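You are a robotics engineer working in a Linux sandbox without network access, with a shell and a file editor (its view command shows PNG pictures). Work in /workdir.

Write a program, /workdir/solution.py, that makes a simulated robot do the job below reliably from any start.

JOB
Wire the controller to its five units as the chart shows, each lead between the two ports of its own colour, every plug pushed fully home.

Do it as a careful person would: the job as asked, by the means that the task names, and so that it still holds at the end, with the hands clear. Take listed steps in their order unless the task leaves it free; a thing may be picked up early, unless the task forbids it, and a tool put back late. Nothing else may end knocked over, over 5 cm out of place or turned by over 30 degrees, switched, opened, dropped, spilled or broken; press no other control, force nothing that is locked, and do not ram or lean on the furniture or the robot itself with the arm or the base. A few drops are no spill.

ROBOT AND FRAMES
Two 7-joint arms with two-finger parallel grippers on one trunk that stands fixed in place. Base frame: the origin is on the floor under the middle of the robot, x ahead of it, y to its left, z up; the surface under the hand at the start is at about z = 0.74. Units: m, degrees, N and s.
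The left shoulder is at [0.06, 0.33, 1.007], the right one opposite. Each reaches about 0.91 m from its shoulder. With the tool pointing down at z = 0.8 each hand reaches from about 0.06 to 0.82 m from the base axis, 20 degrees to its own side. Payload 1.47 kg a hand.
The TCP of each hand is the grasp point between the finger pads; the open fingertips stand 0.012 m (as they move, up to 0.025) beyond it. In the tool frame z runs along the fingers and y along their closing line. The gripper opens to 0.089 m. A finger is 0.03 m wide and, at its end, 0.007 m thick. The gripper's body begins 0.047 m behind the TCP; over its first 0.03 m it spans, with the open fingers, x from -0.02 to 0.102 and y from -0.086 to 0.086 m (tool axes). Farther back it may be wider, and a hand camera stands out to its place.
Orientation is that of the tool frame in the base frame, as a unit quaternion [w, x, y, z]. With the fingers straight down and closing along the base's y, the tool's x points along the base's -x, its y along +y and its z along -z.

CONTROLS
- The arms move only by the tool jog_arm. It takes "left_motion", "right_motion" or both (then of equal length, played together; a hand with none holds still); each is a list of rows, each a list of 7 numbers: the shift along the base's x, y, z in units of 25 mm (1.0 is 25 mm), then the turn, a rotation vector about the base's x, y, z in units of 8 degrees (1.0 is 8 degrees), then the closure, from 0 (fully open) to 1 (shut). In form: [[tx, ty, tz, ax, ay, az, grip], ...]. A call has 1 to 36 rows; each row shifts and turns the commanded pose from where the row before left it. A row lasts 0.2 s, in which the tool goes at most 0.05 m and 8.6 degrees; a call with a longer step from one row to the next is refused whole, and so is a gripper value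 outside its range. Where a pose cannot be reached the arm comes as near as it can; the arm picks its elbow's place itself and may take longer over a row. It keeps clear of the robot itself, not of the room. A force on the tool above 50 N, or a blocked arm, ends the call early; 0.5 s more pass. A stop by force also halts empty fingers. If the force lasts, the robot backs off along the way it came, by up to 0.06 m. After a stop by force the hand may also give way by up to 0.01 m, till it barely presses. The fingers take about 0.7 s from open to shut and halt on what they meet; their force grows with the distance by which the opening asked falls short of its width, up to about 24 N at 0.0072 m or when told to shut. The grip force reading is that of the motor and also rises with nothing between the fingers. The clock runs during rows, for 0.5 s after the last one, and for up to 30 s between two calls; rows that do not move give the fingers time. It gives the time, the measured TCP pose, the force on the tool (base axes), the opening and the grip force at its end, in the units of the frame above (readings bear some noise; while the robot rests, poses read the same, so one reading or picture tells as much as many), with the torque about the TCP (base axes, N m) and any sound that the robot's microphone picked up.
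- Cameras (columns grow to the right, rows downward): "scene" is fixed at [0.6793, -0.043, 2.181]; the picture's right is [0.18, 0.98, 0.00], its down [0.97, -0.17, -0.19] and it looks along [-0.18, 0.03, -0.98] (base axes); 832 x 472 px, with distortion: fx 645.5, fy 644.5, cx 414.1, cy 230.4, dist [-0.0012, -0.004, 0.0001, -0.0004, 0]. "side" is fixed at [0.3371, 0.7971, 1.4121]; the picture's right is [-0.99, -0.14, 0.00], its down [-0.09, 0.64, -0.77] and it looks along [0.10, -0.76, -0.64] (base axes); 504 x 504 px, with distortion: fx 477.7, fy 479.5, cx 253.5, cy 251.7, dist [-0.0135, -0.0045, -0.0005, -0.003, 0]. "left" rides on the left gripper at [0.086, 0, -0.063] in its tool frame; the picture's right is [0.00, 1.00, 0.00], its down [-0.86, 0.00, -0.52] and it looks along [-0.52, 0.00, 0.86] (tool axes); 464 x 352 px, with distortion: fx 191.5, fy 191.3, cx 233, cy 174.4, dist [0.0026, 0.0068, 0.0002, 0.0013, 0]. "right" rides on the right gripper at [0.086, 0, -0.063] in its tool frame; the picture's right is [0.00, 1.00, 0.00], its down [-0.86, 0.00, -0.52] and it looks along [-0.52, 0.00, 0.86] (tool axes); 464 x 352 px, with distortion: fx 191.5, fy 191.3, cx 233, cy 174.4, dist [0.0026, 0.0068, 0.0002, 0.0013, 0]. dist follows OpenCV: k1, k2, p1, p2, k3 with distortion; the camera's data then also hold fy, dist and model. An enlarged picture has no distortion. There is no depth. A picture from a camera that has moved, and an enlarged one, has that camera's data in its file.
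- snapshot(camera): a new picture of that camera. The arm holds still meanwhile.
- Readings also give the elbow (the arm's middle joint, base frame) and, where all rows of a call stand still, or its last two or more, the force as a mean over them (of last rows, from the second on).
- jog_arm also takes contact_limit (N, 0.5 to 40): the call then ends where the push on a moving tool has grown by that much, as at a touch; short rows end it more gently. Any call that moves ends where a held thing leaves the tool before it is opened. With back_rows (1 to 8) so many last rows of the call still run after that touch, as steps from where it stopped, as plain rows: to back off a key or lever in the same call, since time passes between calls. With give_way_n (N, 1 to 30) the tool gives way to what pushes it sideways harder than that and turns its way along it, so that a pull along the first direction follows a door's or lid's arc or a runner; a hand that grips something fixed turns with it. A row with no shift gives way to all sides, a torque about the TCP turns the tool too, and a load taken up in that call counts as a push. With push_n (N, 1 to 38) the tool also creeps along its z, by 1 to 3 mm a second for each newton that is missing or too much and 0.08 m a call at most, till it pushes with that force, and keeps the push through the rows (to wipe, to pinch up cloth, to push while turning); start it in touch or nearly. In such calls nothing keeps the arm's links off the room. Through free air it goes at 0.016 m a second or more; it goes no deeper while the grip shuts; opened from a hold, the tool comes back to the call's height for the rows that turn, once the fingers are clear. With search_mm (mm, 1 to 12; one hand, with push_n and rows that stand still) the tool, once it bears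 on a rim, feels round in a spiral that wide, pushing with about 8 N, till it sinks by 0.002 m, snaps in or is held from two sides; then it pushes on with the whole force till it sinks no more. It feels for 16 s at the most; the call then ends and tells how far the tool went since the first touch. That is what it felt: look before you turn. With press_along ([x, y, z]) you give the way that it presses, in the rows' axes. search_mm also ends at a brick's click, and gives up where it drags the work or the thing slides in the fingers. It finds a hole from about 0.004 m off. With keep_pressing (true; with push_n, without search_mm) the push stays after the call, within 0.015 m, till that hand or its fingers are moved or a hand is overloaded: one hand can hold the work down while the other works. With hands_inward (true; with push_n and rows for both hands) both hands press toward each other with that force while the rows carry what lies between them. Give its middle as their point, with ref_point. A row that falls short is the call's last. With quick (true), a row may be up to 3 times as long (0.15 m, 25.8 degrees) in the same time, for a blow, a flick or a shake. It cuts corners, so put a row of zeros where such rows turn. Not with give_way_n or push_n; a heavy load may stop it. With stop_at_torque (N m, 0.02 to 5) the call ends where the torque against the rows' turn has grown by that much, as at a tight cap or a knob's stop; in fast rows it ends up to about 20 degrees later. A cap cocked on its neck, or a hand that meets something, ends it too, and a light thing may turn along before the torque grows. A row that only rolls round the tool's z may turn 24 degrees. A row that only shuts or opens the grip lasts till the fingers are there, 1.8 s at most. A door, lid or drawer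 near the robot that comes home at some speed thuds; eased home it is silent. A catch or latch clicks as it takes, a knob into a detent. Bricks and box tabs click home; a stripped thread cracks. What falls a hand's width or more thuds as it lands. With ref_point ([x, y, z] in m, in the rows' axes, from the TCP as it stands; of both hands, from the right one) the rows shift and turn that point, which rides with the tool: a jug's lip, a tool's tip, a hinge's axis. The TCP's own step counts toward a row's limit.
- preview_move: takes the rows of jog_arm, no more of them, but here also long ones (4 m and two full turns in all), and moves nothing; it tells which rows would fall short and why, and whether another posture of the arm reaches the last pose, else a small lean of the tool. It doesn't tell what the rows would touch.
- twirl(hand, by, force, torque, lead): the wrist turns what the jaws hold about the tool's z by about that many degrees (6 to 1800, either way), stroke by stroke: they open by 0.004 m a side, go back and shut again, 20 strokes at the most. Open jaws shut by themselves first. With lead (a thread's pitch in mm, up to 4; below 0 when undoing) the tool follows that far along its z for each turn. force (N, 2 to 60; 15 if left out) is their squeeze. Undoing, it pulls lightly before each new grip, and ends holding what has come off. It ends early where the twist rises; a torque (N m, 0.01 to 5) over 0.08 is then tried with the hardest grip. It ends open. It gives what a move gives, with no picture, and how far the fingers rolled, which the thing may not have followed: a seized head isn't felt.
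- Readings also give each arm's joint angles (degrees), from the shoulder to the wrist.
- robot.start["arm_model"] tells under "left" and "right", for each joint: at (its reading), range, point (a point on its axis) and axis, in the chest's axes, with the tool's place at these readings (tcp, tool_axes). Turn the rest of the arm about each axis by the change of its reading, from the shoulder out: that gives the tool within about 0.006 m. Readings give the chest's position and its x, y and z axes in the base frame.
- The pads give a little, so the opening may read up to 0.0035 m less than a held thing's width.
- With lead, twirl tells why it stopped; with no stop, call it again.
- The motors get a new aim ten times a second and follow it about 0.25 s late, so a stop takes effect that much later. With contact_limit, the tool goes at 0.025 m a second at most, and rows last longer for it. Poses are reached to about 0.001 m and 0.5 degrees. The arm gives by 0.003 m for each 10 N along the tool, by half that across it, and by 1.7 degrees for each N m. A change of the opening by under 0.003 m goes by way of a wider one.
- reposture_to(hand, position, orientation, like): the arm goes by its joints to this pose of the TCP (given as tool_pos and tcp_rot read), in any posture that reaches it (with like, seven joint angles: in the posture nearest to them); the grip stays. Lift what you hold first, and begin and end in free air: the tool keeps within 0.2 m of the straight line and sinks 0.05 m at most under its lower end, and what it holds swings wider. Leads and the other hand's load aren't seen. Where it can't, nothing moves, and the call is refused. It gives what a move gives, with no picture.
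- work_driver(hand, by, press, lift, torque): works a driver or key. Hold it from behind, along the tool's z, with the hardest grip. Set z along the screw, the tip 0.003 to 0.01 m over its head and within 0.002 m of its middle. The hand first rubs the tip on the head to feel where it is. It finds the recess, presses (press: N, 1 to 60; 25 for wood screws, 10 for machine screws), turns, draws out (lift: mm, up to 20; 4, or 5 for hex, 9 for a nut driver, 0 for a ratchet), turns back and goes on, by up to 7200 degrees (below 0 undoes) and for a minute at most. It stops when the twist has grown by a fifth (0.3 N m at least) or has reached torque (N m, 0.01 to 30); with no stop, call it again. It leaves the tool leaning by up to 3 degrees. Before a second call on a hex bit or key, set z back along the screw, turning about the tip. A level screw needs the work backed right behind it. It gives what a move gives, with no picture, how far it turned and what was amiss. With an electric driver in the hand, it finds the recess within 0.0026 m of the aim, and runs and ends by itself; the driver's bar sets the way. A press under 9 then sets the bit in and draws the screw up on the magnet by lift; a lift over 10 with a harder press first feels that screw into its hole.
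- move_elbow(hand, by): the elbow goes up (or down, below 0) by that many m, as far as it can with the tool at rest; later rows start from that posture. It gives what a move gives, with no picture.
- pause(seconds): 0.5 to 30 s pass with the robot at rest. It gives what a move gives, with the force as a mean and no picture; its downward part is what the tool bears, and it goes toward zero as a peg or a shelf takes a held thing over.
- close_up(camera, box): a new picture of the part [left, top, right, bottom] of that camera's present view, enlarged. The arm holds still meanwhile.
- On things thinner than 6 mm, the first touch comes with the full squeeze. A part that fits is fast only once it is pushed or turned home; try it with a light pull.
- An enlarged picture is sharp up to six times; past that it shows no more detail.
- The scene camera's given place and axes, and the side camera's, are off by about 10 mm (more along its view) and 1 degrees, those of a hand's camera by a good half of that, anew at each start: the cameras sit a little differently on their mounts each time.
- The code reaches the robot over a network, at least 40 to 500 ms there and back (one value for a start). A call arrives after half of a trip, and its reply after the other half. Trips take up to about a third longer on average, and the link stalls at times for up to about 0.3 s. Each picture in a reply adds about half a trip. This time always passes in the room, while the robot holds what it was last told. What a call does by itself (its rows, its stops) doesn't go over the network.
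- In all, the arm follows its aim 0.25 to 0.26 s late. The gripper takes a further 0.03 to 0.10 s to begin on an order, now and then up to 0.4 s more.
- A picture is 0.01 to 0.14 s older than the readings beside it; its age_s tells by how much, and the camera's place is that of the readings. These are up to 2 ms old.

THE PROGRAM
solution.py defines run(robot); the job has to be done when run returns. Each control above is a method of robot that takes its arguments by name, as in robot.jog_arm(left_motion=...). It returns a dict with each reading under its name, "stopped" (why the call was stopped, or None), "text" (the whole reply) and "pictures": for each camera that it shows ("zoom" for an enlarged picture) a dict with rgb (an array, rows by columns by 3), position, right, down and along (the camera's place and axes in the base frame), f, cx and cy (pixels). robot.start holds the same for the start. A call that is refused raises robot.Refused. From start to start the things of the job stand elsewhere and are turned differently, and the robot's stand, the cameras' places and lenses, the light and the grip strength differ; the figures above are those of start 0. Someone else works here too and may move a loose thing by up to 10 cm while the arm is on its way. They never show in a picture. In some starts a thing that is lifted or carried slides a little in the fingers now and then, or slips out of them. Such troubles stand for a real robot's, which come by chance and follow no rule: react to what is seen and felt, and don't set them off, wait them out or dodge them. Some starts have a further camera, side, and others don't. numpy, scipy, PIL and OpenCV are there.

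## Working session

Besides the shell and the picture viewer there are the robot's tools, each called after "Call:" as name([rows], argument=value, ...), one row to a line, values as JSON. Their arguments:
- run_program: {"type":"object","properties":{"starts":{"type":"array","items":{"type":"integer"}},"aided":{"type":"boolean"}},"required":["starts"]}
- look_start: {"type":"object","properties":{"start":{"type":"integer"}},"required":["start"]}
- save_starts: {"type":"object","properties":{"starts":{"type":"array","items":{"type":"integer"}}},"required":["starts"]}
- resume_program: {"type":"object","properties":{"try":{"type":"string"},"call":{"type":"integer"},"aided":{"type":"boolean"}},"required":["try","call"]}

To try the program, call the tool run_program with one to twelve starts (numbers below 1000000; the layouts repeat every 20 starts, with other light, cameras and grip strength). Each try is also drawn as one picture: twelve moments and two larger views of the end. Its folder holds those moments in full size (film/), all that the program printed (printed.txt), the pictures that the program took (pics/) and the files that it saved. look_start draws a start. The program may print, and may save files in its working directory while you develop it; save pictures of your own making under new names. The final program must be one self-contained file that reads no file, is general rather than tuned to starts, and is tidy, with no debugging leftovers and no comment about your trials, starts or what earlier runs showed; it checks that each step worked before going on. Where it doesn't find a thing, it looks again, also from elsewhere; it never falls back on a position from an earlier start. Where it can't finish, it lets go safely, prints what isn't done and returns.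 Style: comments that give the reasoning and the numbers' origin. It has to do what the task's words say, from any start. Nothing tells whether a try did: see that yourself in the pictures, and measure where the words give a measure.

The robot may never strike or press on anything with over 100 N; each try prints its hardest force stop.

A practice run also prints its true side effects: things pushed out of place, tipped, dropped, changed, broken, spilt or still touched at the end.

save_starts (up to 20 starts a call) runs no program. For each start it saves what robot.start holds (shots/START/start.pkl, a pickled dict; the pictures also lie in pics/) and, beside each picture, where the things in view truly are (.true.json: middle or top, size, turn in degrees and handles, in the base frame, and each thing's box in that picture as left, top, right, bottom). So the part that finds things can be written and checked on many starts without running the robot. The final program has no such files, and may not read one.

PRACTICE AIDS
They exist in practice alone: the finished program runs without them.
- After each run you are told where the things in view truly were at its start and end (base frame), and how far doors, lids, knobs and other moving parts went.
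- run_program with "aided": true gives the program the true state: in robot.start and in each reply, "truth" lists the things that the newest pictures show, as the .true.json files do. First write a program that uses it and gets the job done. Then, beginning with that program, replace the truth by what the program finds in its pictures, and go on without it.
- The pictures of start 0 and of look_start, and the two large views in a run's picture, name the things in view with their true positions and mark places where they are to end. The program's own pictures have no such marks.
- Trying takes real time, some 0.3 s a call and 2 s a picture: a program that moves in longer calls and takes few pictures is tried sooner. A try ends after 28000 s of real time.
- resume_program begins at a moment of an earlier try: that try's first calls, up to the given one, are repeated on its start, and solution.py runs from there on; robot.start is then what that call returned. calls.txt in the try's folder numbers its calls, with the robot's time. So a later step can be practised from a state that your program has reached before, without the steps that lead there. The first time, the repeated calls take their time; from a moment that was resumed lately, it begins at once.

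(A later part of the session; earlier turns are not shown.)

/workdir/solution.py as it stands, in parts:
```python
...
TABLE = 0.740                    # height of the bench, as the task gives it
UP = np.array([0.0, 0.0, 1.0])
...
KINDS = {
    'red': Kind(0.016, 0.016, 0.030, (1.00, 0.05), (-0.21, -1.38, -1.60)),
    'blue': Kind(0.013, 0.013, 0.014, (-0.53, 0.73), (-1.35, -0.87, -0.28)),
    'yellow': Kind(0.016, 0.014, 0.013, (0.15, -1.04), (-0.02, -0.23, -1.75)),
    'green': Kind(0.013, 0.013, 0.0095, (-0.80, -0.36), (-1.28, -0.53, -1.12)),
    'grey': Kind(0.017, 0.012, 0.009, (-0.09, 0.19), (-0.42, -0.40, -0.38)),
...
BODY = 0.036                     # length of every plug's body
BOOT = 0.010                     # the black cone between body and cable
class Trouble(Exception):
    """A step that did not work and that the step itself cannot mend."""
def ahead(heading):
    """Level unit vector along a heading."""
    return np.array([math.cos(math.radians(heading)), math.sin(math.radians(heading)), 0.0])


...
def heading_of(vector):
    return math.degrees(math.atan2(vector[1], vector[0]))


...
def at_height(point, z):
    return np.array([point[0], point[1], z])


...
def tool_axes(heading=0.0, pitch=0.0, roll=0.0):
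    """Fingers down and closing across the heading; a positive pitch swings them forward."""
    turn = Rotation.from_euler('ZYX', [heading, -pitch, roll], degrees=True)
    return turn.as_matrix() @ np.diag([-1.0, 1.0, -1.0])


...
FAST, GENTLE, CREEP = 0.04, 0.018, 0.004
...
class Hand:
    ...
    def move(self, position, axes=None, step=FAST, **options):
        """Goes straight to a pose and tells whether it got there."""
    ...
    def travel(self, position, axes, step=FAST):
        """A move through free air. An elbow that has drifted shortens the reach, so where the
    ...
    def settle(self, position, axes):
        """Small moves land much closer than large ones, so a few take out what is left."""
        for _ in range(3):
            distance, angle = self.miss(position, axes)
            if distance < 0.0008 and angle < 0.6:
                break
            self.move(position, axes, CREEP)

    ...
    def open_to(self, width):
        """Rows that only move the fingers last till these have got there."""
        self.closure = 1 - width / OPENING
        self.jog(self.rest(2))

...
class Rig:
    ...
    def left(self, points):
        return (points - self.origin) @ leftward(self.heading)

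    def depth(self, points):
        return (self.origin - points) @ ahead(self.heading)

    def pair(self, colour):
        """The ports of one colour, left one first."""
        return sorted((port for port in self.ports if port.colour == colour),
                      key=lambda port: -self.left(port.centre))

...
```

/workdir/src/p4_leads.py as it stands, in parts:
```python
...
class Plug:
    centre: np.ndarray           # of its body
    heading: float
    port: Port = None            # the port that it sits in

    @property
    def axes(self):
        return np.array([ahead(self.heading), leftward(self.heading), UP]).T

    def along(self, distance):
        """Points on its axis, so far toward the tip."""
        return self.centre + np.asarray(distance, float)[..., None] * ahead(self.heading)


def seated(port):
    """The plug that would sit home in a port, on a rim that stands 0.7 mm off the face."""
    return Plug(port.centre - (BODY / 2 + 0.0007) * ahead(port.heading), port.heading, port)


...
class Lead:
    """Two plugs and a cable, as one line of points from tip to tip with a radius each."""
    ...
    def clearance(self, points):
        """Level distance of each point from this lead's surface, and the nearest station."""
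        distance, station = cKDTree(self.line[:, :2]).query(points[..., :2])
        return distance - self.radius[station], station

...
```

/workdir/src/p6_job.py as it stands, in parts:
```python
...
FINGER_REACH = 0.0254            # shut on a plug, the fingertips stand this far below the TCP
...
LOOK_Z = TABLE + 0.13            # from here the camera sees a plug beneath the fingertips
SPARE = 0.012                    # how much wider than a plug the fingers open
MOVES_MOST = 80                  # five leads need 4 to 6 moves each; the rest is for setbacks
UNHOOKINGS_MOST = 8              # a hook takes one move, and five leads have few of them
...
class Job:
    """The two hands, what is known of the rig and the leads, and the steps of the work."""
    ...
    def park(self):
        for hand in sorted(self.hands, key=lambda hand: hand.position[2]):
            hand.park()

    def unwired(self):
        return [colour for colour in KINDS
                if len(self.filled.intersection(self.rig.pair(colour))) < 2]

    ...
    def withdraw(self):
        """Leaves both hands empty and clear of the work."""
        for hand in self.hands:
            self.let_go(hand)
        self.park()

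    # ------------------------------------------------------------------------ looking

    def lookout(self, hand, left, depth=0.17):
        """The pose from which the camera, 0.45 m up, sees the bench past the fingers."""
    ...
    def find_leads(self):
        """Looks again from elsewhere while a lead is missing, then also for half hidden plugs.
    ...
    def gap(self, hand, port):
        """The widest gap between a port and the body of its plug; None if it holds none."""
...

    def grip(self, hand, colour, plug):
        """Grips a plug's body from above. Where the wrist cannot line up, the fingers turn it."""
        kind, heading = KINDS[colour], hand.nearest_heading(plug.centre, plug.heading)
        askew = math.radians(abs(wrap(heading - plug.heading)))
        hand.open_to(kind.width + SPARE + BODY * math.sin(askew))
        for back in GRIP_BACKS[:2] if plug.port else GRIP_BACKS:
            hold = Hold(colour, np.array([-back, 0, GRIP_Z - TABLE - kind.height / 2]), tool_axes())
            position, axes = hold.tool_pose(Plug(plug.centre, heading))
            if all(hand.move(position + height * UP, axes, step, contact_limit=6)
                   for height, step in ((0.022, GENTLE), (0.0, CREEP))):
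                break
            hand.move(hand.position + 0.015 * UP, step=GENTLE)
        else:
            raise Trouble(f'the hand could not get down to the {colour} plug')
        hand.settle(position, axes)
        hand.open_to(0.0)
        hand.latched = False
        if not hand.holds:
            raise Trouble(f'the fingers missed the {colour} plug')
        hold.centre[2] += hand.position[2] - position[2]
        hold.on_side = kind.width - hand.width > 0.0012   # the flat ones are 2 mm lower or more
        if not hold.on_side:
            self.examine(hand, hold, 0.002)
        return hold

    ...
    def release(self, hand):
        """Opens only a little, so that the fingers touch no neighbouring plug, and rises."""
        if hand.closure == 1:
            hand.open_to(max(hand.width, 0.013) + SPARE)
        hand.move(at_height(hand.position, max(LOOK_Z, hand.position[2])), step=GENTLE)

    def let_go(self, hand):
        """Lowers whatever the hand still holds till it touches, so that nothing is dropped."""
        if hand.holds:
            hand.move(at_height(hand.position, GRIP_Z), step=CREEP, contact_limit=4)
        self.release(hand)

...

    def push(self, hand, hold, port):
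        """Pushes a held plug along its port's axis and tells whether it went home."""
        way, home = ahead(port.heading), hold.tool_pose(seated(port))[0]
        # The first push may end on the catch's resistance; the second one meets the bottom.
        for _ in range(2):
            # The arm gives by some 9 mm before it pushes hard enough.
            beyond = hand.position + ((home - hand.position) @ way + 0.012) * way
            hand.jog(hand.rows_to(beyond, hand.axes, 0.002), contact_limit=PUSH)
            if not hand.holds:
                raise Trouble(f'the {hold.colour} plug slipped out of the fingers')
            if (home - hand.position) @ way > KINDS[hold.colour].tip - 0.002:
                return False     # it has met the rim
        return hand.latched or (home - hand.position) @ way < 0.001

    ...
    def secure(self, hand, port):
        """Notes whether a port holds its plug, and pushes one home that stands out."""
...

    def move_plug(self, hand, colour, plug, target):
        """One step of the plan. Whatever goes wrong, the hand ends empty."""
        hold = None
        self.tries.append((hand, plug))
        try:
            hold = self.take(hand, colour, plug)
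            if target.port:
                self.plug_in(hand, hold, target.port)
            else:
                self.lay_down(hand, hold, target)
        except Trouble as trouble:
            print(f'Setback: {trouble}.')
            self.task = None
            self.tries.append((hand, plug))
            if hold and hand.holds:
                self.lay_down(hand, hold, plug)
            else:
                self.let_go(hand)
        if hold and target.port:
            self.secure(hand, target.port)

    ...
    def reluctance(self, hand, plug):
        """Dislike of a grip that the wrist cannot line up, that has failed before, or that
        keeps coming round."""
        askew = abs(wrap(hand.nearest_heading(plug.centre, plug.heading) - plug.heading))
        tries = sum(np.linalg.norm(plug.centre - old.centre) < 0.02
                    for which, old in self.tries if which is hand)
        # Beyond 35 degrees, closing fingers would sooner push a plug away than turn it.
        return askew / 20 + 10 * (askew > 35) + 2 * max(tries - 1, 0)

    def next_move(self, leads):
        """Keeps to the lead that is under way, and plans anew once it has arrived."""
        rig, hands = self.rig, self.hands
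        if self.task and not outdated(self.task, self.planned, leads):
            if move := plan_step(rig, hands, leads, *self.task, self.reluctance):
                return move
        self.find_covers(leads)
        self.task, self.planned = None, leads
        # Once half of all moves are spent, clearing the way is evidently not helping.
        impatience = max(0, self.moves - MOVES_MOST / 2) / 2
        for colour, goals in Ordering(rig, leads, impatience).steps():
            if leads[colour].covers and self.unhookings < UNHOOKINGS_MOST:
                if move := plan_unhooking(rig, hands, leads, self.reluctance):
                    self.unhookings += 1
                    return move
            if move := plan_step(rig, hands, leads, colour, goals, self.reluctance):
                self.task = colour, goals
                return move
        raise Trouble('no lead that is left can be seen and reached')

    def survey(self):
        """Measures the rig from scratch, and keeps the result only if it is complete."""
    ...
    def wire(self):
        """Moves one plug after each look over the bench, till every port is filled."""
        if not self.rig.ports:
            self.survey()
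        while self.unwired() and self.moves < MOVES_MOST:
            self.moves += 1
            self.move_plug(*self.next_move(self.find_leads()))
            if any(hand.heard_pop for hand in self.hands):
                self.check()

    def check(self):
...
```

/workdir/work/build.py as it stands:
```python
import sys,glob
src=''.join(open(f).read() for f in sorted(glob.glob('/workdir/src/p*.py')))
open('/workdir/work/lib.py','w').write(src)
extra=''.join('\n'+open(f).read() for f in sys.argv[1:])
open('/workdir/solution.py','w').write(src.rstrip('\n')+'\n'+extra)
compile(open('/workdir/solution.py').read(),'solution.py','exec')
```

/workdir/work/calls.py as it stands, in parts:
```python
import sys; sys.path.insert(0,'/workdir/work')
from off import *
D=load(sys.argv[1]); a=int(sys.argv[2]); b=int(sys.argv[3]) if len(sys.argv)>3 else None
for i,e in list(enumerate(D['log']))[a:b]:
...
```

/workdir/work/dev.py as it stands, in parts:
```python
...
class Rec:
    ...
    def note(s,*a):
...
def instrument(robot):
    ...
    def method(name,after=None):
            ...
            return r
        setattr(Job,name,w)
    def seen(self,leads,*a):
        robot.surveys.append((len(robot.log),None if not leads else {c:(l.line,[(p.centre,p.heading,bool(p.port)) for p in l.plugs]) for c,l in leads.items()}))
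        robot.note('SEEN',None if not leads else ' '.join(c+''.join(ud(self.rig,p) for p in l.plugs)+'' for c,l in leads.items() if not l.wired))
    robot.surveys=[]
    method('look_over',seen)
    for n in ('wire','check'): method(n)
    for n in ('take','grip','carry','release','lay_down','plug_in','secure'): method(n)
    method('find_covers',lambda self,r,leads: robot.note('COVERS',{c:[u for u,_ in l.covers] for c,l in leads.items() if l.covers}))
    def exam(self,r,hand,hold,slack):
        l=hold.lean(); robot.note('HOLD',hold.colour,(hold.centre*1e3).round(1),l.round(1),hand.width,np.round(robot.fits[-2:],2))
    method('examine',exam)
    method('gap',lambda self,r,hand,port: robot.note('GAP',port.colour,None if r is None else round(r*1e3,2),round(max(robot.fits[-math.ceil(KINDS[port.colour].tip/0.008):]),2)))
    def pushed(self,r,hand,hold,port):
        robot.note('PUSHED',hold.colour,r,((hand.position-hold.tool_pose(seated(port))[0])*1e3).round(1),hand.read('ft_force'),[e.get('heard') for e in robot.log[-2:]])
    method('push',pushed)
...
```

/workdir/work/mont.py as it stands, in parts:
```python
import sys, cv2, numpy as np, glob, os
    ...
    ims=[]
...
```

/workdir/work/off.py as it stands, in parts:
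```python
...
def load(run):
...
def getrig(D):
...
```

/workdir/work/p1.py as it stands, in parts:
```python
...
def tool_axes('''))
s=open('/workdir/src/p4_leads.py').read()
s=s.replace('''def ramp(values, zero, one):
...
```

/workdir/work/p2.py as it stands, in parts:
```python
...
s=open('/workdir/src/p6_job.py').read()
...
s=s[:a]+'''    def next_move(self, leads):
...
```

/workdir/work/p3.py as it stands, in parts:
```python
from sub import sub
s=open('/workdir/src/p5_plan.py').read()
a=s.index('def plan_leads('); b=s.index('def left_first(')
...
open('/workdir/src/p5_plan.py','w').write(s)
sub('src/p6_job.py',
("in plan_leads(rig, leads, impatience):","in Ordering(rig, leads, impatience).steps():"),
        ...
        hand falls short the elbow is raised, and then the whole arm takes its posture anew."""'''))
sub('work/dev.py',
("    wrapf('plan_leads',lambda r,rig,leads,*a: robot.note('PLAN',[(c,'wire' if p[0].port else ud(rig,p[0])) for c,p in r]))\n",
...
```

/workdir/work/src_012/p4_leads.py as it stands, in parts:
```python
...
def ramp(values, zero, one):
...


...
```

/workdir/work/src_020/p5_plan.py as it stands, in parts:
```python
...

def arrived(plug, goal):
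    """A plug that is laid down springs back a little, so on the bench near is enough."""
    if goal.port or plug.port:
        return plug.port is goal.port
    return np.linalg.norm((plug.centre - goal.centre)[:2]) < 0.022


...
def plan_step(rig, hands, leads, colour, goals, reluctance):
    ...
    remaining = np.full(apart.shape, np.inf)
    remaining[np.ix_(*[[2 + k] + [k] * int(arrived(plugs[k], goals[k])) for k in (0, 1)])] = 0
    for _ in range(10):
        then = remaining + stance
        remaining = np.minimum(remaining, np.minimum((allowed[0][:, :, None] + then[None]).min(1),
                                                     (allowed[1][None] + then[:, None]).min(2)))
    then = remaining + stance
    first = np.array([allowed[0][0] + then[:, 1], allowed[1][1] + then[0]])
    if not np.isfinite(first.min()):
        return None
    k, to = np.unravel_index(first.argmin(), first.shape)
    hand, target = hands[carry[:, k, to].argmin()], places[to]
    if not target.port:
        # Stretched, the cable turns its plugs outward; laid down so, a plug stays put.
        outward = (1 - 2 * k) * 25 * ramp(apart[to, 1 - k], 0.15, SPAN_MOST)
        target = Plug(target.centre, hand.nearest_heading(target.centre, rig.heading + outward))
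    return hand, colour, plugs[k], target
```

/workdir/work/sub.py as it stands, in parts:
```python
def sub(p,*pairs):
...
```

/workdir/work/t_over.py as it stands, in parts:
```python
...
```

```bash
cd /workdir; python3 work/build.py
grep -n "PULL" runs/022_start6[278]/dev.txt | head; n=$(grep -n "PULLED" runs/022_start68/dev.txt | head -1 | cut -d: -f1); sed -n "$n,+60p" runs/022_start68/dev.txt | cut -c1-200 | grep -v "GAP"; grep OUT runs/022_start6[278]/dev.txt | cut -d' ' -f3- | sort | uniq -c; cat work/off.py
```

```text
runs/022_start62/dev.txt:51:[277 t=570.2] PULL grey
runs/022_start62/dev.txt:54:[289 t=591.9] PULLED True
runs/022_start67/dev.txt:34:[202 t=376.4] PULL grey
runs/022_start67/dev.txt:37:[212 t=394.0] PULLED True
runs/022_start68/dev.txt:34:[197 t=378.1] PULL grey
runs/022_start68/dev.txt:37:[206 t=394.9] PULLED True
[206 t=394.9] PULLED True
[249 t=459.0] SEEN red(0.085,0.091,-5)(0.189,0.081,-7) blue(-0.074,0.264,26)(-0.190,0.271,3) yellow(0.368,0.048,2)(0.264,0.049,-0) green(-0.366,0.271,-26)(-0.264,0.271,-1) grey(-0.096,0.019,0P)(-0.355
[249 t=459.0] STEP grey ('right', '(-0.355,0.023,-45)', '(-0.385,0.018,0P)')
[260 t=486.6] TROUBLE in grip the hand could not get down to the grey plug
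[260 t=486.6] TROUBLE in take the hand could not get down to the grey plug
[266 t=493.2] SEEN red(0.085,0.090,-3)(0.189,0.081,-7) blue(-0.074,0.264,26)(-0.190,0.271,3) yellow(0.264,0.049,0)(0.368,0.049,1) green(-0.264,0.271,-0)(-0.366,0.271,-26) grey(-0.096,0.019,0P)(-0.355,
[266 t=493.2] COVERS {}
[266 t=493.2] PLAN [('grey', 'wire'), ('green', 'wire'), ('yellow', 'wire'), ('red', 'wire'), ('blue', 'wire')] 0.2
[266 t=493.2] STEP grey ('right', '(-0.355,0.023,-45)', '(-0.320,0.130,-17)')
[277 t=521.5] TROUBLE in grip the hand could not get down to the grey plug
[277 t=521.5] TROUBLE in take the hand could not get down to the grey plug
[283 t=528.1] SEEN red(0.085,0.090,-4)(0.189,0.081,-7) blue(-0.074,0.264,26)(-0.190,0.270,3) yellow(0.368,0.048,1)(0.264,0.049,-1) green(-0.265,0.271,-1)(-0.367,0.270,-26) grey(-0.096,0.019,0P)(-0.356
[283 t=528.1] COVERS {}
[283 t=528.1] PLAN [('grey', 'wire'), ('green', 'wire'), ('yellow', 'wire'), ('red', 'wire'), ('blue', 'wire')] 0.2
[283 t=528.1] STEP grey ('right', '(-0.356,0.023,-44)', '(-0.320,0.130,-17)')
[294 t=555.5] TROUBLE in grip the hand could not get down to the grey plug
[294 t=555.5] TROUBLE in take the hand could not get down to the grey plug
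[300 t=562.7] SEEN red(0.085,0.091,-5)(0.189,0.081,-7) blue(-0.074,0.264,26)(-0.190,0.271,3) yellow(0.263,0.049,-1)(0.368,0.049,1) green(-0.264,0.271,-1)(-0.366,0.271,-26) grey(-0.096,0.019,0P)(-0.355
[300 t=562.7] COVERS {}
[300 t=562.7] PLAN [('grey', 'wire'), ('green', 'wire'), ('yellow', 'wire'), ('red', 'wire'), ('blue', 'wire')] 0.1
[300 t=562.7] STEP grey ('right', '(-0.355,0.023,-46)', '(-0.320,0.130,-17)')
[311 t=589.2] TROUBLE in grip the hand could not get down to the grey plug
[311 t=589.2] TROUBLE in take the hand could not get down to the grey plug
[317 t=595.9] SEEN red(0.085,0.091,-4)(0.189,0.081,-6) blue(-0.074,0.264,27)(-0.190,0.271,3) yellow(0.264,0.049,-0)(0.368,0.048,1) green(-0.265,0.271,-1)(-0.367,0.271,-26) grey(-0.096,0.019,0P)(-0.355
[317 t=595.9] COVERS {}
[317 t=595.9] PLAN [('grey', 'wire'), ('green', 'wire'), ('yellow', 'wire'), ('red', 'wire'), ('blue', 'wire')] 0.2
[317 t=595.9] STEP grey ('right', '(-0.355,0.023,-45)', '(-0.320,0.130,-17)')
[328 t=623.4] TROUBLE in grip the hand could not get down to the grey plug
[328 t=623.4] TROUBLE in take the hand could not get down to the grey plug
[334 t=630.1] SEEN red(0.189,0.081,-7)(0.085,0.090,-5) blue(-0.074,0.264,26)(-0.190,0.271,3) yellow(0.368,0.048,1)(0.264,0.049,-1) green(-0.264,0.271,-1)(-0.366,0.271,-26) grey(-0.096,0.019,0P)(-0.355
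[334 t=630.1] COVERS {}
[334 t=630.1] PLAN [('grey', 'wire'), ('green', 'wire'), ('yellow', 'wire'), ('red', 'wire'), ('blue', 'wire')] 0.2
[334 t=630.1] STEP grey ('right', '(-0.355,0.023,-46)', '(-0.320,0.130,-17)')
[345 t=658.1] TROUBLE in grip the hand could not get down to the grey plug
[345 t=658.1] TROUBLE in take the hand could not get down to the grey plug
[351 t=664.5] SEEN red(0.188,0.080,-5)(0.085,0.091,-3) blue(-0.074,0.264,27)(-0.190,0.271,3) yellow(0.264,0.049,-1)(0.368,0.048,1) green(-0.265,0.271,-1)(-0.366,0.271,-27) grey(-0.096,0.019,0P)(-0.355
[351 t=664.5] COVERS {}
[351 t=664.5] PLAN [('grey', 'wire'), ('green', 'wire'), ('yellow', 'wire'), ('red', 'wire'), ('blue', 'wire')] 0.2
[351 t=664.5] STEP grey ('right', '(-0.355,0.023,-45)', '(-0.320,0.130,-17)')
[362 t=692.0] TROUBLE in grip the hand could not get down to the grey plug
[362 t=692.0] TROUBLE in take the hand could not get down to the grey plug
[368 t=698.7] SEEN red(0.085,0.091,-5)(0.189,0.081,-6) blue(-0.074,0.264,26)(-0.190,0.271,3) yellow(0.368,0.049,1)(0.264,0.049,-1) green(-0.265,0.271,-2)(-0.366,0.271,-26) grey(-0.096,0.019,0P)(-0.355
[368 t=698.7] COVERS {}
[368 t=698.7] PLAN [('grey', 'wire'), ('green', 'wire'), ('yellow', 'wire'), ('red', 'wire'), ('blue', 'wire')] 0.2
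[368 t=698.7] STEP grey ('right', '(-0.355,0.023,-45)', '(-0.320,0.130,-17)')
[380 t=726.5] TROUBLE in grip the hand could not get down to the grey plug
[380 t=726.5] TROUBLE in take the hand could not get down to the grey plug
[386 t=733.1] SEEN red(0.085,0.091,-3)(0.189,0.081,-7) blue(-0.074,0.264,26)(-0.190,0.271,3) yellow(0.264,0.049,-1)(0.368,0.048,1) green(-0.264,0.271,-1)(-0.366,0.270,-26) grey(-0.096,0.019,0P)(-0.355
[386 t=733.1] COVERS {}
[386 t=733.1] PLAN [('grey', 'wire'), ('green', 'wire'), ('yellow', 'wire'), ('red', 'wire'), ('blue', 'wire')] 0.2
[386 t=733.1] STEP grey ('right', '(-0.355,0.022,-44)', '(-0.320,0.130,-17)')
      2 OUT Not done. These leads are not fully plugged in: red, blue, yellow, green, grey.
      1 OUT Not done. These leads are not fully plugged in: red, blue, yellow, grey.
    216 OUT Setback: the hand could not get down to the grey plug.
# offline helpers
import sys,pickle,time,glob,json,os
sys.path.insert(0,'/workdir/work')
from lib import *
from mont import mont
np.set_printoptions(suppress=True,precision=3,linewidth=200)
def load(run):
    D=pickle.load(open(f'/workdir/runs/{run}/log.pkl','rb'))
    for k in range(D.get('parts',0)): D['log']+=pickle.load(open(f'/workdir/runs/{run}/log{k}.pkl','rb'))
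    return D
def pic(e):
    p=dict(list(e['pictures'].values())[0]); p['rgb']=cv2.imdecode(p['rgb'],1); return p
def view(D,e):
    side=e['kw']['camera']; return View(pic(e),side,D['rig']['mounts'][side])
def getrig(D):
    r=Rig(); r.origin=D['rig']['origin']; r.heading=D['rig']['heading']; r.ports=[Port(c,p,h) for c,p,h,n in D['rig']['ports']]; return r
def bgr(v): return np.clip(np.exp(v.log)-4,0,255).astype(np.uint8)[...,::-1].copy()
def true_plugs(truth,col):
    out=[]
    for t in truth:
        if t['name']==col+' plug':
            yaw=t['yaw']+90
            out.append((np.array(t['centre'])-ahead(yaw)*(KINDS[col].tip-0.01)/2,yaw))
    return out
def _shows(self, points, margin=2):
    pixels = self.project(points)
    return np.all((pixels >= margin) & (pixels <= self.size - 1 - margin), -1)
View.shows=_shows
```

```bash
cd /workdir/work; python3 calls.py 022_start68 251 261 | cut -c1-220; python3 t_over.py 022_start68 244 258; python3 - <<'E'
import cv2,numpy as np
m=cv2.imread('m.png')[:304]
f=cv2.imread('../runs/022_start68/film.png')[600:]
cv2.imwrite('m.png',np.vstack([m,np.pad(f,((0,0),(0,320),(0,0)))]))
E
```

```text
252 take close_up {'camera': 'right', 'box': [152, 83, 314, 206]}
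253 grip jog_ r 474.6 [0.6407, -0.3147, 0.8705] F [0.9, 0.3, -0.3] w 0.0289   
254 grip jog_ r 477.4 [0.6398, -0.3133, 0.8262] F [-1.7, -0.2, 0.6] w 0.0289  stopped in row 4 (right hand): the force on the tool changed by as much as was asked; the commanded pose now lies on the row's line, as far al
255 grip jog_ r 478.4 [0.6401, -0.3128, 0.8418] F [0.2, 0.5, -0.8] w 0.0289   
256 grip jog_ r 481.2 [0.6314, -0.3052, 0.7913] F [-0.2, 0.0, 0.2] w 0.0289   
257 grip jog_ r 483.1 [0.6323, -0.3048, 0.777] F [-3.0, -1.1, 2.5] w 0.0284  stopped in row 7 (right hand): the force on the tool changed by as much as was asked; the commanded pose now lies on the row's line, as far alo
258 grip jog_ r 484.1 [0.6319, -0.3053, 0.7923] F [-0.1, -0.2, -0.5] w 0.0287   
259 grip jog_ r 485.6 [0.6391, -0.3136, 0.7917] F [-1.5, 0.1, 0.8] w 0.0285  stopped in row 3 (right hand): the force on the tool changed by as much as was asked; the commanded pose now lies on the row's line, as far alo
260 grip jog_ r 486.6 [0.6391, -0.3132, 0.8064] F [-1.9, -0.2, 1.0] w 0.0285   
261 release jog_ r 488.2 [0.6393, -0.3131, 0.871] F [0.1, -0.5, -0.3] w 0.029   
5
```

View /workdir/work/m.png

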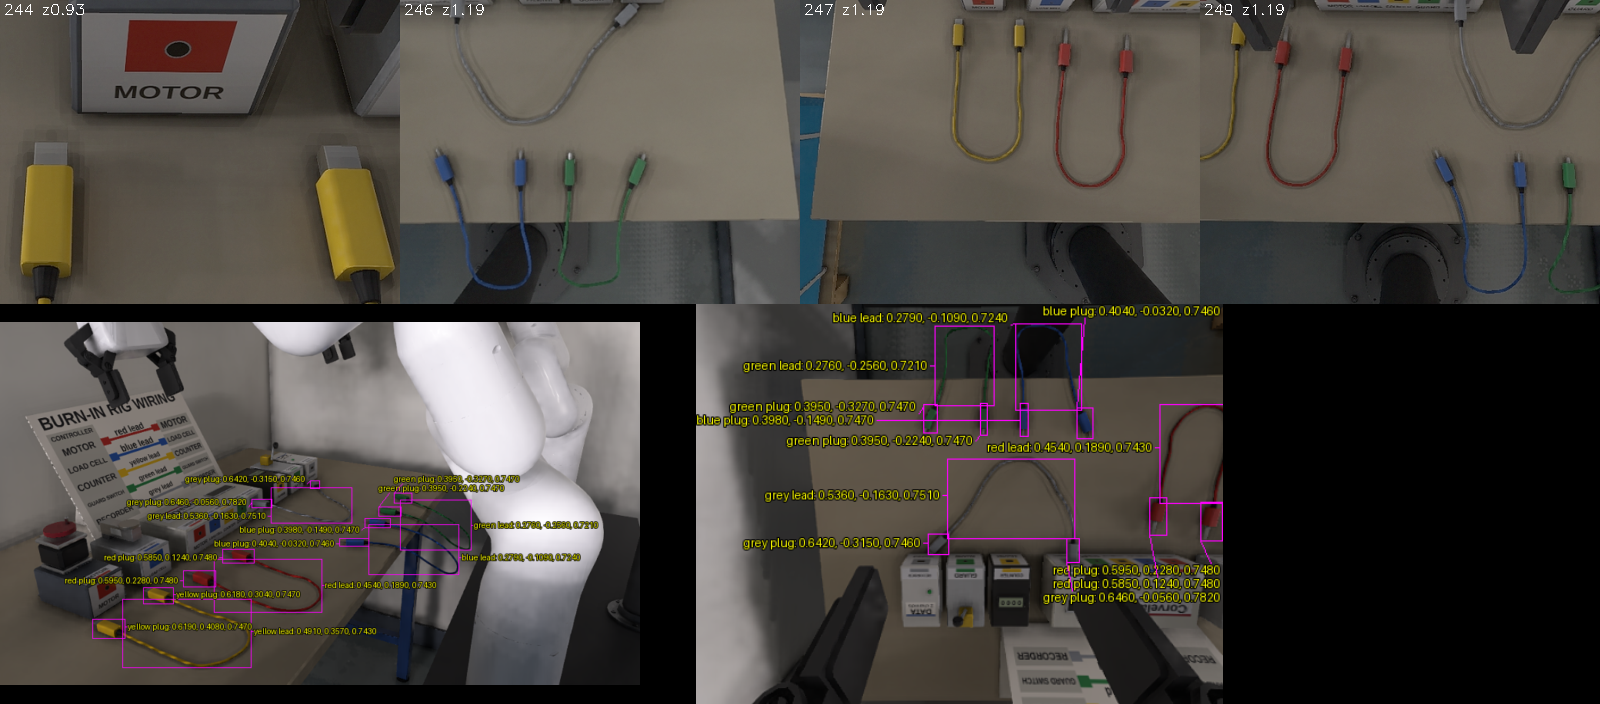

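```bash
cd /workdir/work; python3 - <<'E'
from sub import sub
sub('src/p4_leads.py',
('''    port: Port = None            # the port that it sits in
''','''    port: Port = None            # the port that it sits in
    stuck: bool = False          # something else is to be moved before it is tried again
'''))
sub('src/p5_plan.py',
('''    if not np.isfinite(first.min()):
''','''    first[[plug.stuck for plug in plugs]] = np.inf
    if not np.isfinite(first.min()):
'''))
sub('src/p6_job.py',
('''MOVES_MOST = 80 ''','''HAND_ROOM = 0.075                # turned by 45 degrees, the gripper's body reaches this far ahead
MOVES_MOST = 80 '''),
('''    def grip(self, hand, colour, plug):
''','''    def descend(self, hand, position, axes):
        """Lowers the open fingers to a pose and tells whether nothing was in their way."""
        for height, step in ((0.022, GENTLE), (0.0, CREEP)):
            if not hand.move(position + height * UP, axes, step, contact_limit=6):
                hand.move(hand.position + 0.015 * UP, step=GENTLE)
                return False
        hand.settle(position, axes)
        return True

    def grip(self, hand, colour, plug):
'''),
('''            if all(hand.move(position + height * UP, axes, step, contact_limit=6)
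                   for height, step in ((0.022, GENTLE), (0.0, CREEP))):
                break
            hand.move(hand.position + 0.015 * UP, step=GENTLE)
''','''            if self.descend(hand, position, axes):
                break
'''),
('''        hand.settle(position, axes)
        hand.open_to(0.0)
''','''        hand.open_to(0.0)
'''),
('''    def push(self, hand, hold, port):
''','''    def tow(self, hand, leads, colour, plug):
        """Draws a plug away from the boxes by its cable, which is taken as near to the plug as
        the hand has room. The next look over the bench shows how it lies."""
        lead = leads[colour]
        way = 1 if plug is lead.plugs[0] else -1
        # The first 20 mm are left out, so that the fingers miss the boot.
        line, tangents = (values[lead.is_cable][::way][10:]
                          for values in (lead.line, way * lead.tangents()))
        lack = ramp(self.rig.depth(line), HAND_ROOM, 0) + sum(
            ramp(other.clearance(line)[0], 0.025, 0) for other in leads.values() if other is not lead)
        k = np.argmin(lack + 0.002 * np.arange(len(line)))
        axes = tool_axes(hand.nearest_heading(line[k], heading_of(-tangents[k])))
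        hand.travel(at_height(line[k], LOOK_Z), axes)
        hand.open_to(0.028)      # the traced line is true to some millimetres
        if self.descend(hand, at_height(line[k], TABLE + FINGER_REACH + 0.001), axes):
            hand.open_to(0.0)
            hand.move(hand.position + 0.003 * UP, step=CREEP)
            # The pull stays below the 10 N that would draw the other plug from its port.
            hand.move(hand.position - 0.05 * ahead(self.rig.heading), step=CREEP, contact_limit=5)
        self.release(hand)

    def push(self, hand, hold, port):
'''),
('''    def move_plug(self, hand, colour, plug, target):''','''    def move_plug(self, leads, hand, colour, plug, target):'''),
('''            else:
                self.let_go(hand)
        if hold and target.port:
''','''            else:
                self.let_go(hand)
            if not hold and self.rig.depth(plug.centre) < HAND_ROOM:
                self.tow(hand, leads, colour, plug)
        if hold and target.port:
'''),
('''        tries = sum(np.linalg.norm(plug.centre - old.centre) < 0.02
                    for which, old in self.tries if which is hand)
''','''        tries = sum(same_place(plug, old) for which, old in self.tries if which is hand)
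'''),
('''        rig, hands = self.rig, self.hands
        if self.task and''','''        rig, hands = self.rig, self.hands
        for plug in (plug for lead in leads.values() for plug in lead.plugs):
            # Six entries are three failures running. Moving another plug may make room.
            plug.stuck = sum(same_place(plug, old) for _, old in self.tries[-6:]) == 6
        if self.task and'''),
("raise Trouble('no lead that is left can be seen and reached')","raise Trouble('no lead that is left can be seen and taken')"),
('''            self.survey()
        while self.unwired() and self.moves < MOVES_MOST:
            self.moves += 1
            self.move_plug(*self.next_move(self.find_leads()))
''','''            self.survey()
        self.tries = []
        while self.unwired() and self.moves < MOVES_MOST:
            self.moves += 1
            leads = self.find_leads()
            self.move_plug(leads, *self.next_move(leads))
'''))
sub('src/p5_plan.py',
('''def arrived(plug, goal):''','''def same_place(first, second):
    """Two looks at a plug that has not moved differ by much less than this."""
    return np.linalg.norm(first.centre - second.centre) < 0.02


def arrived(plug, goal):'''))
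sub('src/p6_job.py',
('''        lack = ramp(self.rig.depth(line), HAND_ROOM, 0) + sum(
            ramp(other.clearance(line)[0], 0.025, 0) for other in leads.values() if other is not lead)
''','''        lack = ramp(self.rig.depth(line), HAND_ROOM, 0)
        for other in leads.keys() - {colour}:
            lack += ramp(leads[other].clearance(line)[0], 0.025, 0)
'''))
sub('work/dev.py',("for n in ('take','grip',","method('tow',lambda self,r,hand,leads,c,p: robot.note('TOWED',c))\n    for n in ('take','grip',"))
E
cat > e13.py <<'E'
# stress variant: seated plugs are pulled out and dropped, unknown to the job but for the sound
_real2=run
def run(robot):
    pick=int(robot.start['left_tool_pos'][0]*1e4)
    victims=set(KINDS); globals()['MOVES_MOST']=56; globals()['ROUNDS_MOST']=2
    real=Job.move_plug
    def move_plug(self,leads,hand,colour,plug,target):
        real(self,leads,hand,colour,plug,target)
        if target.port and colour in victims and colour not in self.unwired():
            victims.discard(colour); pick2=pick+list(KINDS).index(colour)
            port=sorted(self.rig.pair(colour),key=lambda p:abs(self.rig.left(p.centre)))[pick2%4!=0]
            hand=self.hands[int(port.centre[1]<0)]; self.other(hand).park()
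            hand.robot.note('PULL',colour,round(self.rig.left(port.centre),3))
            try:
                self.gap(hand,port); hold=self.grip(hand,colour,seated(port))
                hand.move(hand.position-(KINDS[colour].tip+0.006)*ahead(port.heading),step=0.002)
            except Trouble: pass
            self.release(hand); hand.robot.note('PULLED',hand.heard_pop)
            hand.heard_pop=False; self.secure(hand,port)
    Job.move_plug=move_plug
    _real2(robot)
E
cd ..; python3 work/build.py; awk 'length>100' solution.py; cd work; python3 - <<'E'
from off import *
D=load('022_start68'); rig=getrig(D)
n,S=[s for s in D['surveys'] if s[0]>=249][0]
leads={}
for c,(line,pl) in S.items():
    plugs=[Plug(a,h,rig.pair(c)[0] if p else None) for a,h,p in pl]
    m=len(np.arange(-BODY/2-BOOT,BODY/2+KINDS[c].tip,0.002)); leads[c]=Lead(c,plugs,line[m:-m])
class H:
    position=np.zeros(3); closure=0
    def nearest_heading(s,p,h): print('spot',rig.left(p).round(3),rig.depth(p).round(3),'heading',round(h)); return h
    def __getattr__(s,n): return lambda *a,**k: True
J=Job.__new__(Job); J.rig=rig; J.release=lambda h:None
for c in leads:
    for p in leads[c].plugs:
        if not p.port and rig.depth(p.centre)<0.1: print(c,rig.left(p.centre).round(3),rig.depth(p.centre).round(3),round(p.heading),end=' '); J.tow(H(),leads,c,p)
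E
cd ..; python3 work/build.py work/dev.py work/e11.py work/e13.py
```

```text
red 0.085 0.091 -5 spot 0.089 0.139 heading -5
red 0.189 0.081 -7 spot 0.192 0.129 heading -3
yellow 0.368 0.048 2 spot 0.367 0.096 heading -1
yellow 0.264 0.049 0 spot 0.264 0.097 heading 0
grey -0.355 0.023 -45 spot -0.305 0.076 heading -42
```

Call:
run_program(starts=[62,67,68,66,76,78], aided=true)

```text
start 62: the program ran to its end; ended at 1709 s after 840 calls; force stops 0; side effects: none; picture: runs/023_start62/film.png
truly, at the start (base frame, m): red lead middle [0.419, 0.175, 0.743]; red plug middle [0.558, 0.222, 0.748], turned -92.0 degrees; red plug middle [0.554, 0.118, 0.748], turned -92.0 degrees; blue lead middle [0.377, -0.118, 0.743]; blue plug middle [0.517, -0.113, 0.746], turned -110.0 degrees; blue plug middle [0.481, -0.21, 0.746], turned -110.0 degrees; yellow lead middle [0.28, 0.261, 0.74]; yellow plug middle [0.418, 0.268, 0.747], turned -109.0 degrees; yellow plug middle [0.383, 0.169, 0.747], turned -109.0 degrees; green lead middle [0.4, -0.345, 0.743]; green plug middle [0.536, -0.334, 0.746], turned -108.0 degrees; green plug middle [0.504, -0.433, 0.746], turned -108.0 degrees; grey lead middle [0.365, -0.002, 0.743]; grey plug middle [0.492, 0.045, 0.746], turned -92.0 degrees; grey plug middle [0.489, -0.059, 0.746], turned -92.0 degrees
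truly, at the end (base frame, m): red lead middle [0.482, 0.2, 0.759]; red plug middle [0.606, 0.315, 0.782], turned -90.0 degrees; red plug middle [0.606, 0.086, 0.782], turned -90.0 degrees; blue lead middle [0.475, 0.12, 0.76]; blue plug middle [0.598, 0.205, 0.782], turned -90.0 degrees; blue plug middle [0.598, 0.038, 0.782], turned -90.0 degrees; yellow lead middle [0.48, -0.117, 0.76]; yellow plug middle [0.598, -0.01, 0.782], turned -90.0 degrees; yellow plug middle [0.598, -0.225, 0.782], turned -90.0 degrees; green lead middle [0.485, -0.184, 0.759]; green plug middle [0.596, -0.058, 0.782], turned -90.0 degrees; green plug middle [0.596, -0.309, 0.782], turned -91.0 degrees; grey lead middle [0.493, -0.251, 0.763]; grey plug middle [0.596, -0.106, 0.782], turned -89.0 degrees; grey plug middle [0.596, -0.395, 0.782], turned -90.0 degrees
4 All five leads are plugged in.

start 67: the program ran to its end; ended at 1558 s after 845 calls; force stops 0; side effects: none; picture: runs/023_start67/film.png
truly, at the start (base frame, m): red lead middle [0.304, 0.178, 0.743]; red plug middle [0.45, 0.184, 0.748], turned -109.0 degrees; red plug middle [0.416, 0.085, 0.748], turned -109.0 degrees; blue lead middle [0.31, -0.19, 0.743]; blue plug middle [0.445, -0.152, 0.746], turned -97.0 degrees; blue plug middle [0.427, -0.272, 0.746], turned -100.0 degrees; yellow lead middle [0.309, 0.328, 0.743]; yellow plug middle [0.444, 0.358, 0.747], turned -100.0 degrees; yellow plug middle [0.427, 0.255, 0.747], turned -100.0 degrees; green lead middle [0.321, -0.31, 0.744]; green plug middle [0.414, -0.208, 0.746], turned -68.0 degrees; green plug middle [0.459, -0.313, 0.746], turned -70.0 degrees; grey lead middle [0.382, -0.03, 0.743]; grey plug middle [0.502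, 0.036, 0.746], turned -84.0 degrees; grey plug middle [0.513, -0.068, 0.746], turned -84.0 degrees; wiring chart middle [0.818, -0.04, 0.873], turned -87.0 degrees
truly, at the end (base frame, m): red lead middle [0.432, 0.2, 0.759]; red plug middle [0.556, 0.315, 0.782], turned -90.0 degrees; red plug middle [0.556, 0.086, 0.782], turned -90.0 degrees; blue lead middle [0.425, 0.12, 0.76]; blue plug middle [0.548, 0.205, 0.782], turned -90.0 degrees; blue plug middle [0.548, 0.038, 0.782], turned -90.0 degrees; yellow lead middle [0.43, -0.118, 0.76]; yellow plug middle [0.548, -0.01, 0.782], turned -90.0 degrees; yellow plug middle [0.548, -0.225, 0.782], turned -90.0 degrees; green lead middle [0.436, -0.185, 0.76]; green plug middle [0.546, -0.058, 0.782], turned -90.0 degrees; green plug middle [0.546, -0.31, 0.782], turned -90.0 degrees; grey lead middle [0.444, -0.25, 0.76]; grey plug middle [0.546, -0.106, 0.782], turned -90.0 degrees; grey plug middle [0.546, -0.395, 0.782], turned -90.0 degrees
2 All five leads are plugged in.

start 68: the program ran to its end; ended at 1456 s after 794 calls; force stops 0; side effects: none; picture: runs/023_start68/film.png
truly, at the start (base frame, m): red lead middle [0.454, 0.189, 0.743]; red plug middle [0.595, 0.228, 0.748], turned -96.0 degrees; red plug middle [0.585, 0.124, 0.748], turned -96.0 degrees; blue lead middle [0.415, -0.128, 0.743]; blue plug middle [0.544, -0.075, 0.746], turned -90.0 degrees; blue plug middle [0.544, -0.179, 0.746], turned -90.0 degrees; yellow lead middle [0.491, 0.357, 0.743]; yellow plug middle [0.619, 0.408, 0.747], turned -90.0 degrees; yellow plug middle [0.618, 0.304, 0.747], turned -90.0 degrees; green lead middle [0.345, -0.173, 0.743]; green plug middle [0.469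, -0.114, 0.746], turned -85.0 degrees; green plug middle [0.472, -0.217, 0.746], turned -88.0 degrees; grey lead middle [0.43, 0.058, 0.743]; grey plug middle [0.567, 0.067, 0.746], turned -108.0 degrees; grey plug middle [0.534, -0.032, 0.746], turned -108.0 degrees
truly, at the end (base frame, m): red lead middle [0.532, 0.25, 0.759]; red plug middle [0.656, 0.365, 0.782], turned -90.0 degrees; red plug middle [0.656, 0.136, 0.782], turned -90.0 degrees; blue lead middle [0.525, 0.171, 0.761]; blue plug middle [0.648, 0.255, 0.782], turned -90.0 degrees; blue plug middle [0.648, 0.088, 0.782], turned -90.0 degrees; yellow lead middle [0.53, -0.067, 0.76]; yellow plug middle [0.648, 0.04, 0.782], turned -90.0 degrees; yellow plug middle [0.648, -0.175, 0.782], turned -90.0 degrees; green lead middle [0.536, -0.134, 0.759]; green plug middle [0.646, -0.008, 0.781], turned -90.0 degrees; green plug middle [0.646, -0.26, 0.782], turned -90.0 degrees; grey lead middle [0.544, -0.2, 0.76]; grey plug middle [0.646, -0.056, 0.782], turned -89.0 degrees; grey plug middle [0.646, -0.344, 0.782], turned -90.0 degrees
2 All five leads are plugged in.

start 66: the program ran to its end; ended at 1454 s after 747 calls; force stops 0; side effects: none; picture: runs/023_start66/film.png
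truly, at the start (base frame, m): red lead middle [0.388, 0.156, 0.743]; red plug middle [0.521, 0.209, 0.748], turned -90.0 degrees; red plug middle [0.528, 0.108, 0.748], turned -90.0 degrees; blue lead middle [0.332, -0.153, 0.743]; blue plug middle [0.469, -0.128, 0.746], turned -102.0 degrees; blue plug middle [0.448, -0.23, 0.746], turned -102.0 degrees; yellow lead middle [0.367, 0.298, 0.743]; yellow plug middle [0.503, 0.353, 0.747], turned -80.0 degrees; yellow plug middle [0.488, 0.252, 0.747], turned -88.0 degrees; green lead middle [0.311, -0.325, 0.742]; green plug middle [0.434, -0.266, 0.746], turned -87.0 degrees; green plug middle [0.44, -0.369, 0.746], turned -87.0 degrees; grey lead middle [0.39, -0.061, 0.743]; grey plug middle [0.477, 0.022, 0.746], turned -56.0 degrees; grey plug middle [0.536, -0.065, 0.746], turned -56.0 degrees
truly, at the end (base frame, m): red lead middle [0.482, 0.2, 0.759]; red plug middle [0.606, 0.315, 0.782], turned -90.0 degrees; red plug middle [0.606, 0.086, 0.782], turned -90.0 degrees; blue lead middle [0.475, 0.123, 0.76]; blue plug middle [0.598, 0.205, 0.782], turned -90.0 degrees; blue plug middle [0.598, 0.038, 0.782], turned -90.0 degrees; yellow lead middle [0.48, -0.117, 0.76]; yellow plug middle [0.598, -0.01, 0.782], turned -90.0 degrees; yellow plug middle [0.598, -0.225, 0.782], turned -90.0 degrees; green lead middle [0.486, -0.183, 0.759]; green plug middle [0.596, -0.058, 0.782], turned -90.0 degrees; green plug middle [0.596, -0.31, 0.782], turned -90.0 degrees; grey lead middle [0.495, -0.242, 0.763]; grey plug middle [0.596, -0.106, 0.782], turned -90.0 degrees; grey plug middle [0.596, -0.395, 0.782], turned -90.0 degrees
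1 All five leads are plugged in.

start 76: the program ran to its end; ended at 1379 s after 785 calls; force stops 0; side effects: none; picture: runs/023_start76/film.png
truly, at the start (base frame, m): red lead middle [0.396, -0.007, 0.743]; red plug middle [0.514, 0.079, 0.748], turned -75.0 degrees; red plug middle [0.541, -0.022, 0.748], turned -75.0 degrees; blue lead middle [0.34, -0.276, 0.743]; blue plug middle [0.465, -0.215, 0.746], turned -86.0 degrees; blue plug middle [0.472, -0.319, 0.746], turned -86.0 degrees; yellow lead middle [0.354, 0.176, 0.743]; yellow plug middle [0.47, 0.251, 0.747], turned -79.0 degrees; yellow plug middle [0.489, 0.149, 0.747], turned -79.0 degrees; green lead middle [0.418, -0.516, 0.743]; green plug middle [0.522, -0.427, 0.746], turned -72.0 degrees; green plug middle [0.554, -0.526, 0.746], turned -72.0 degrees; grey lead middle [0.412, -0.158, 0.743]; grey plug middle [0.528, -0.089, 0.746], turned -80.0 degrees; grey plug middle [0.546, -0.192, 0.746], turned -80.0 degrees
truly, at the end (base frame, m): red lead middle [0.482, 0.1, 0.759]; red plug middle [0.606, 0.215, 0.782], turned -90.0 degrees; red plug middle [0.606, -0.014, 0.782], turned -90.0 degrees; blue lead middle [0.475, 0.021, 0.76]; blue plug middle [0.598, 0.105, 0.782], turned -90.0 degrees; blue plug middle [0.598, -0.062, 0.782], turned -90.0 degrees; yellow lead middle [0.48, -0.217, 0.759]; yellow plug middle [0.598, -0.11, 0.782], turned -90.0 degrees; yellow plug middle [0.598, -0.325, 0.782], turned -90.0 degrees; green lead middle [0.486, -0.283, 0.761]; green plug middle [0.596, -0.158, 0.782], turned -90.0 degrees; green plug middle [0.596, -0.41, 0.782], turned -90.0 degrees; grey lead middle [0.493, -0.349, 0.763]; grey plug middle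 [0.596, -0.206, 0.782], turned -90.0 degrees; grey plug middle [0.596, -0.495, 0.782], turned -90.0 degrees
1 All five leads are plugged in.

start 78: the program ran to its end; ended at 1373 s after 768 calls; force stops 0; side effects: none; picture: runs/023_start78/film.png
truly, at the start (base frame, m): red lead middle [0.328, 0.204, 0.743]; red plug middle [0.465, 0.256, 0.748], turned -90.0 degrees; red plug middle [0.465, 0.152, 0.748], turned -90.0 degrees; blue lead middle [0.273, -0.053, 0.743]; blue plug middle [0.393, 0.017, 0.746], turned -82.0 degrees; blue plug middle [0.408, -0.086, 0.746], turned -82.0 degrees; yellow lead middle [0.377, 0.41, 0.743]; yellow plug middle [0.512, 0.441, 0.747], turned -99.0 degrees; yellow plug middle [0.496, 0.338, 0.747], turned -99.0 degrees; green lead middle [0.36, -0.296, 0.743]; green plug middle [0.488, -0.248, 0.746], turned -92.0 degrees; green plug middle [0.484, -0.352, 0.746], turned -92.0 degrees; grey lead middle [0.358, -0.112, 0.743]; grey plug middle [0.468, -0.031, 0.746], turned -76.0 degrees; grey plug middle [0.493, -0.132, 0.746], turned -76.0 degrees
truly, at the end (base frame, m): red lead middle [0.432, 0.25, 0.759]; red plug middle [0.556, 0.365, 0.782], turned -90.0 degrees; red plug middle [0.556, 0.136, 0.782], turned -90.0 degrees; blue lead middle [0.425, 0.172, 0.76]; blue plug middle [0.548, 0.255, 0.782], turned -90.0 degrees; blue plug middle [0.548, 0.088, 0.782], turned -90.0 degrees; yellow lead middle [0.43, -0.067, 0.759]; yellow plug middle [0.548, 0.04, 0.782], turned -90.0 degrees; yellow plug middle [0.548, -0.175, 0.782], turned -90.0 degrees; green lead middle [0.435, -0.134, 0.762]; green plug middle [0.546, -0.008, 0.782], turned -90.0 degrees; green plug middle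 [0.546, -0.26, 0.782], turned -90.0 degrees; grey lead middle [0.444, -0.2, 0.76]; grey plug middle [0.546, -0.056, 0.782], turned -90.0 degrees; grey plug middle [0.546, -0.345, 0.782], turned -90.0 degrees
2 All five leads are plugged in.
```

```bash
cd /workdir; python3 work/build.py; cp -r src work/src_023; for s in 62 67 68 66 76 78; do echo "== $s pulls $(grep -c PULLED runs/023_start$s/dev.txt)"; grep -E "TROUBLE in take|TROUBLE in plug_in|EXC|TOWED|REFUSED" -A3 runs/023_start$s/dev.txt | grep -E "TROUBLE|TOWED|REFUSED|STEP|UNHOOK" | cut -c1-120; grep -A5 TOWED runs/023_start$s/dev.txt | grep STEP | cut -c1-120; done
```

```text
== 62 pulls 5
[236 t=473.1] TROUBLE in take the hand could not get down to the green plug
[249 t=497.4] TOWED green
[351 t=718.7] TROUBLE in plug_in the grey plug sits too badly in the fingers
[432 t=888.4] TROUBLE in take the hand could not get down to the grey plug
[442 t=908.4] TOWED grey
[255 t=503.1] STEP green ('right', '(-0.275,0.067,-31)', '(-0.300,0.019,-0P)')
[448 t=914.2] STEP grey ('right', '(-0.363,0.073,-42)', '(-0.385,0.019,-0P)')
== 67 pulls 5
[512 t=947.8] TROUBLE in take the hand could not get down to the yellow plug
[522 t=967.0] TOWED yellow
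[528 t=972.5] STEP red ('left', '(0.099,0.160,-18)', '(0.096,0.019,0P)')
== 68 pulls 5
[229 t=420.3] TROUBLE in take the hand could not get down to the grey plug
[239 t=439.0] TOWED grey
[244 t=443.8] STEP grey ('right', '(-0.354,0.069,-36)', '(-0.385,0.018,0P)')
== 66 pulls 5
== 76 pulls 5
== 78 pulls 5
[417 t=751.0] TROUBLE in take the hand could not get down to the grey plug
[427 t=770.0] TOWED grey
[432 t=775.2] STEP grey ('right', '(-0.347,0.062,-33)', '(-0.385,0.019,0P)')
```

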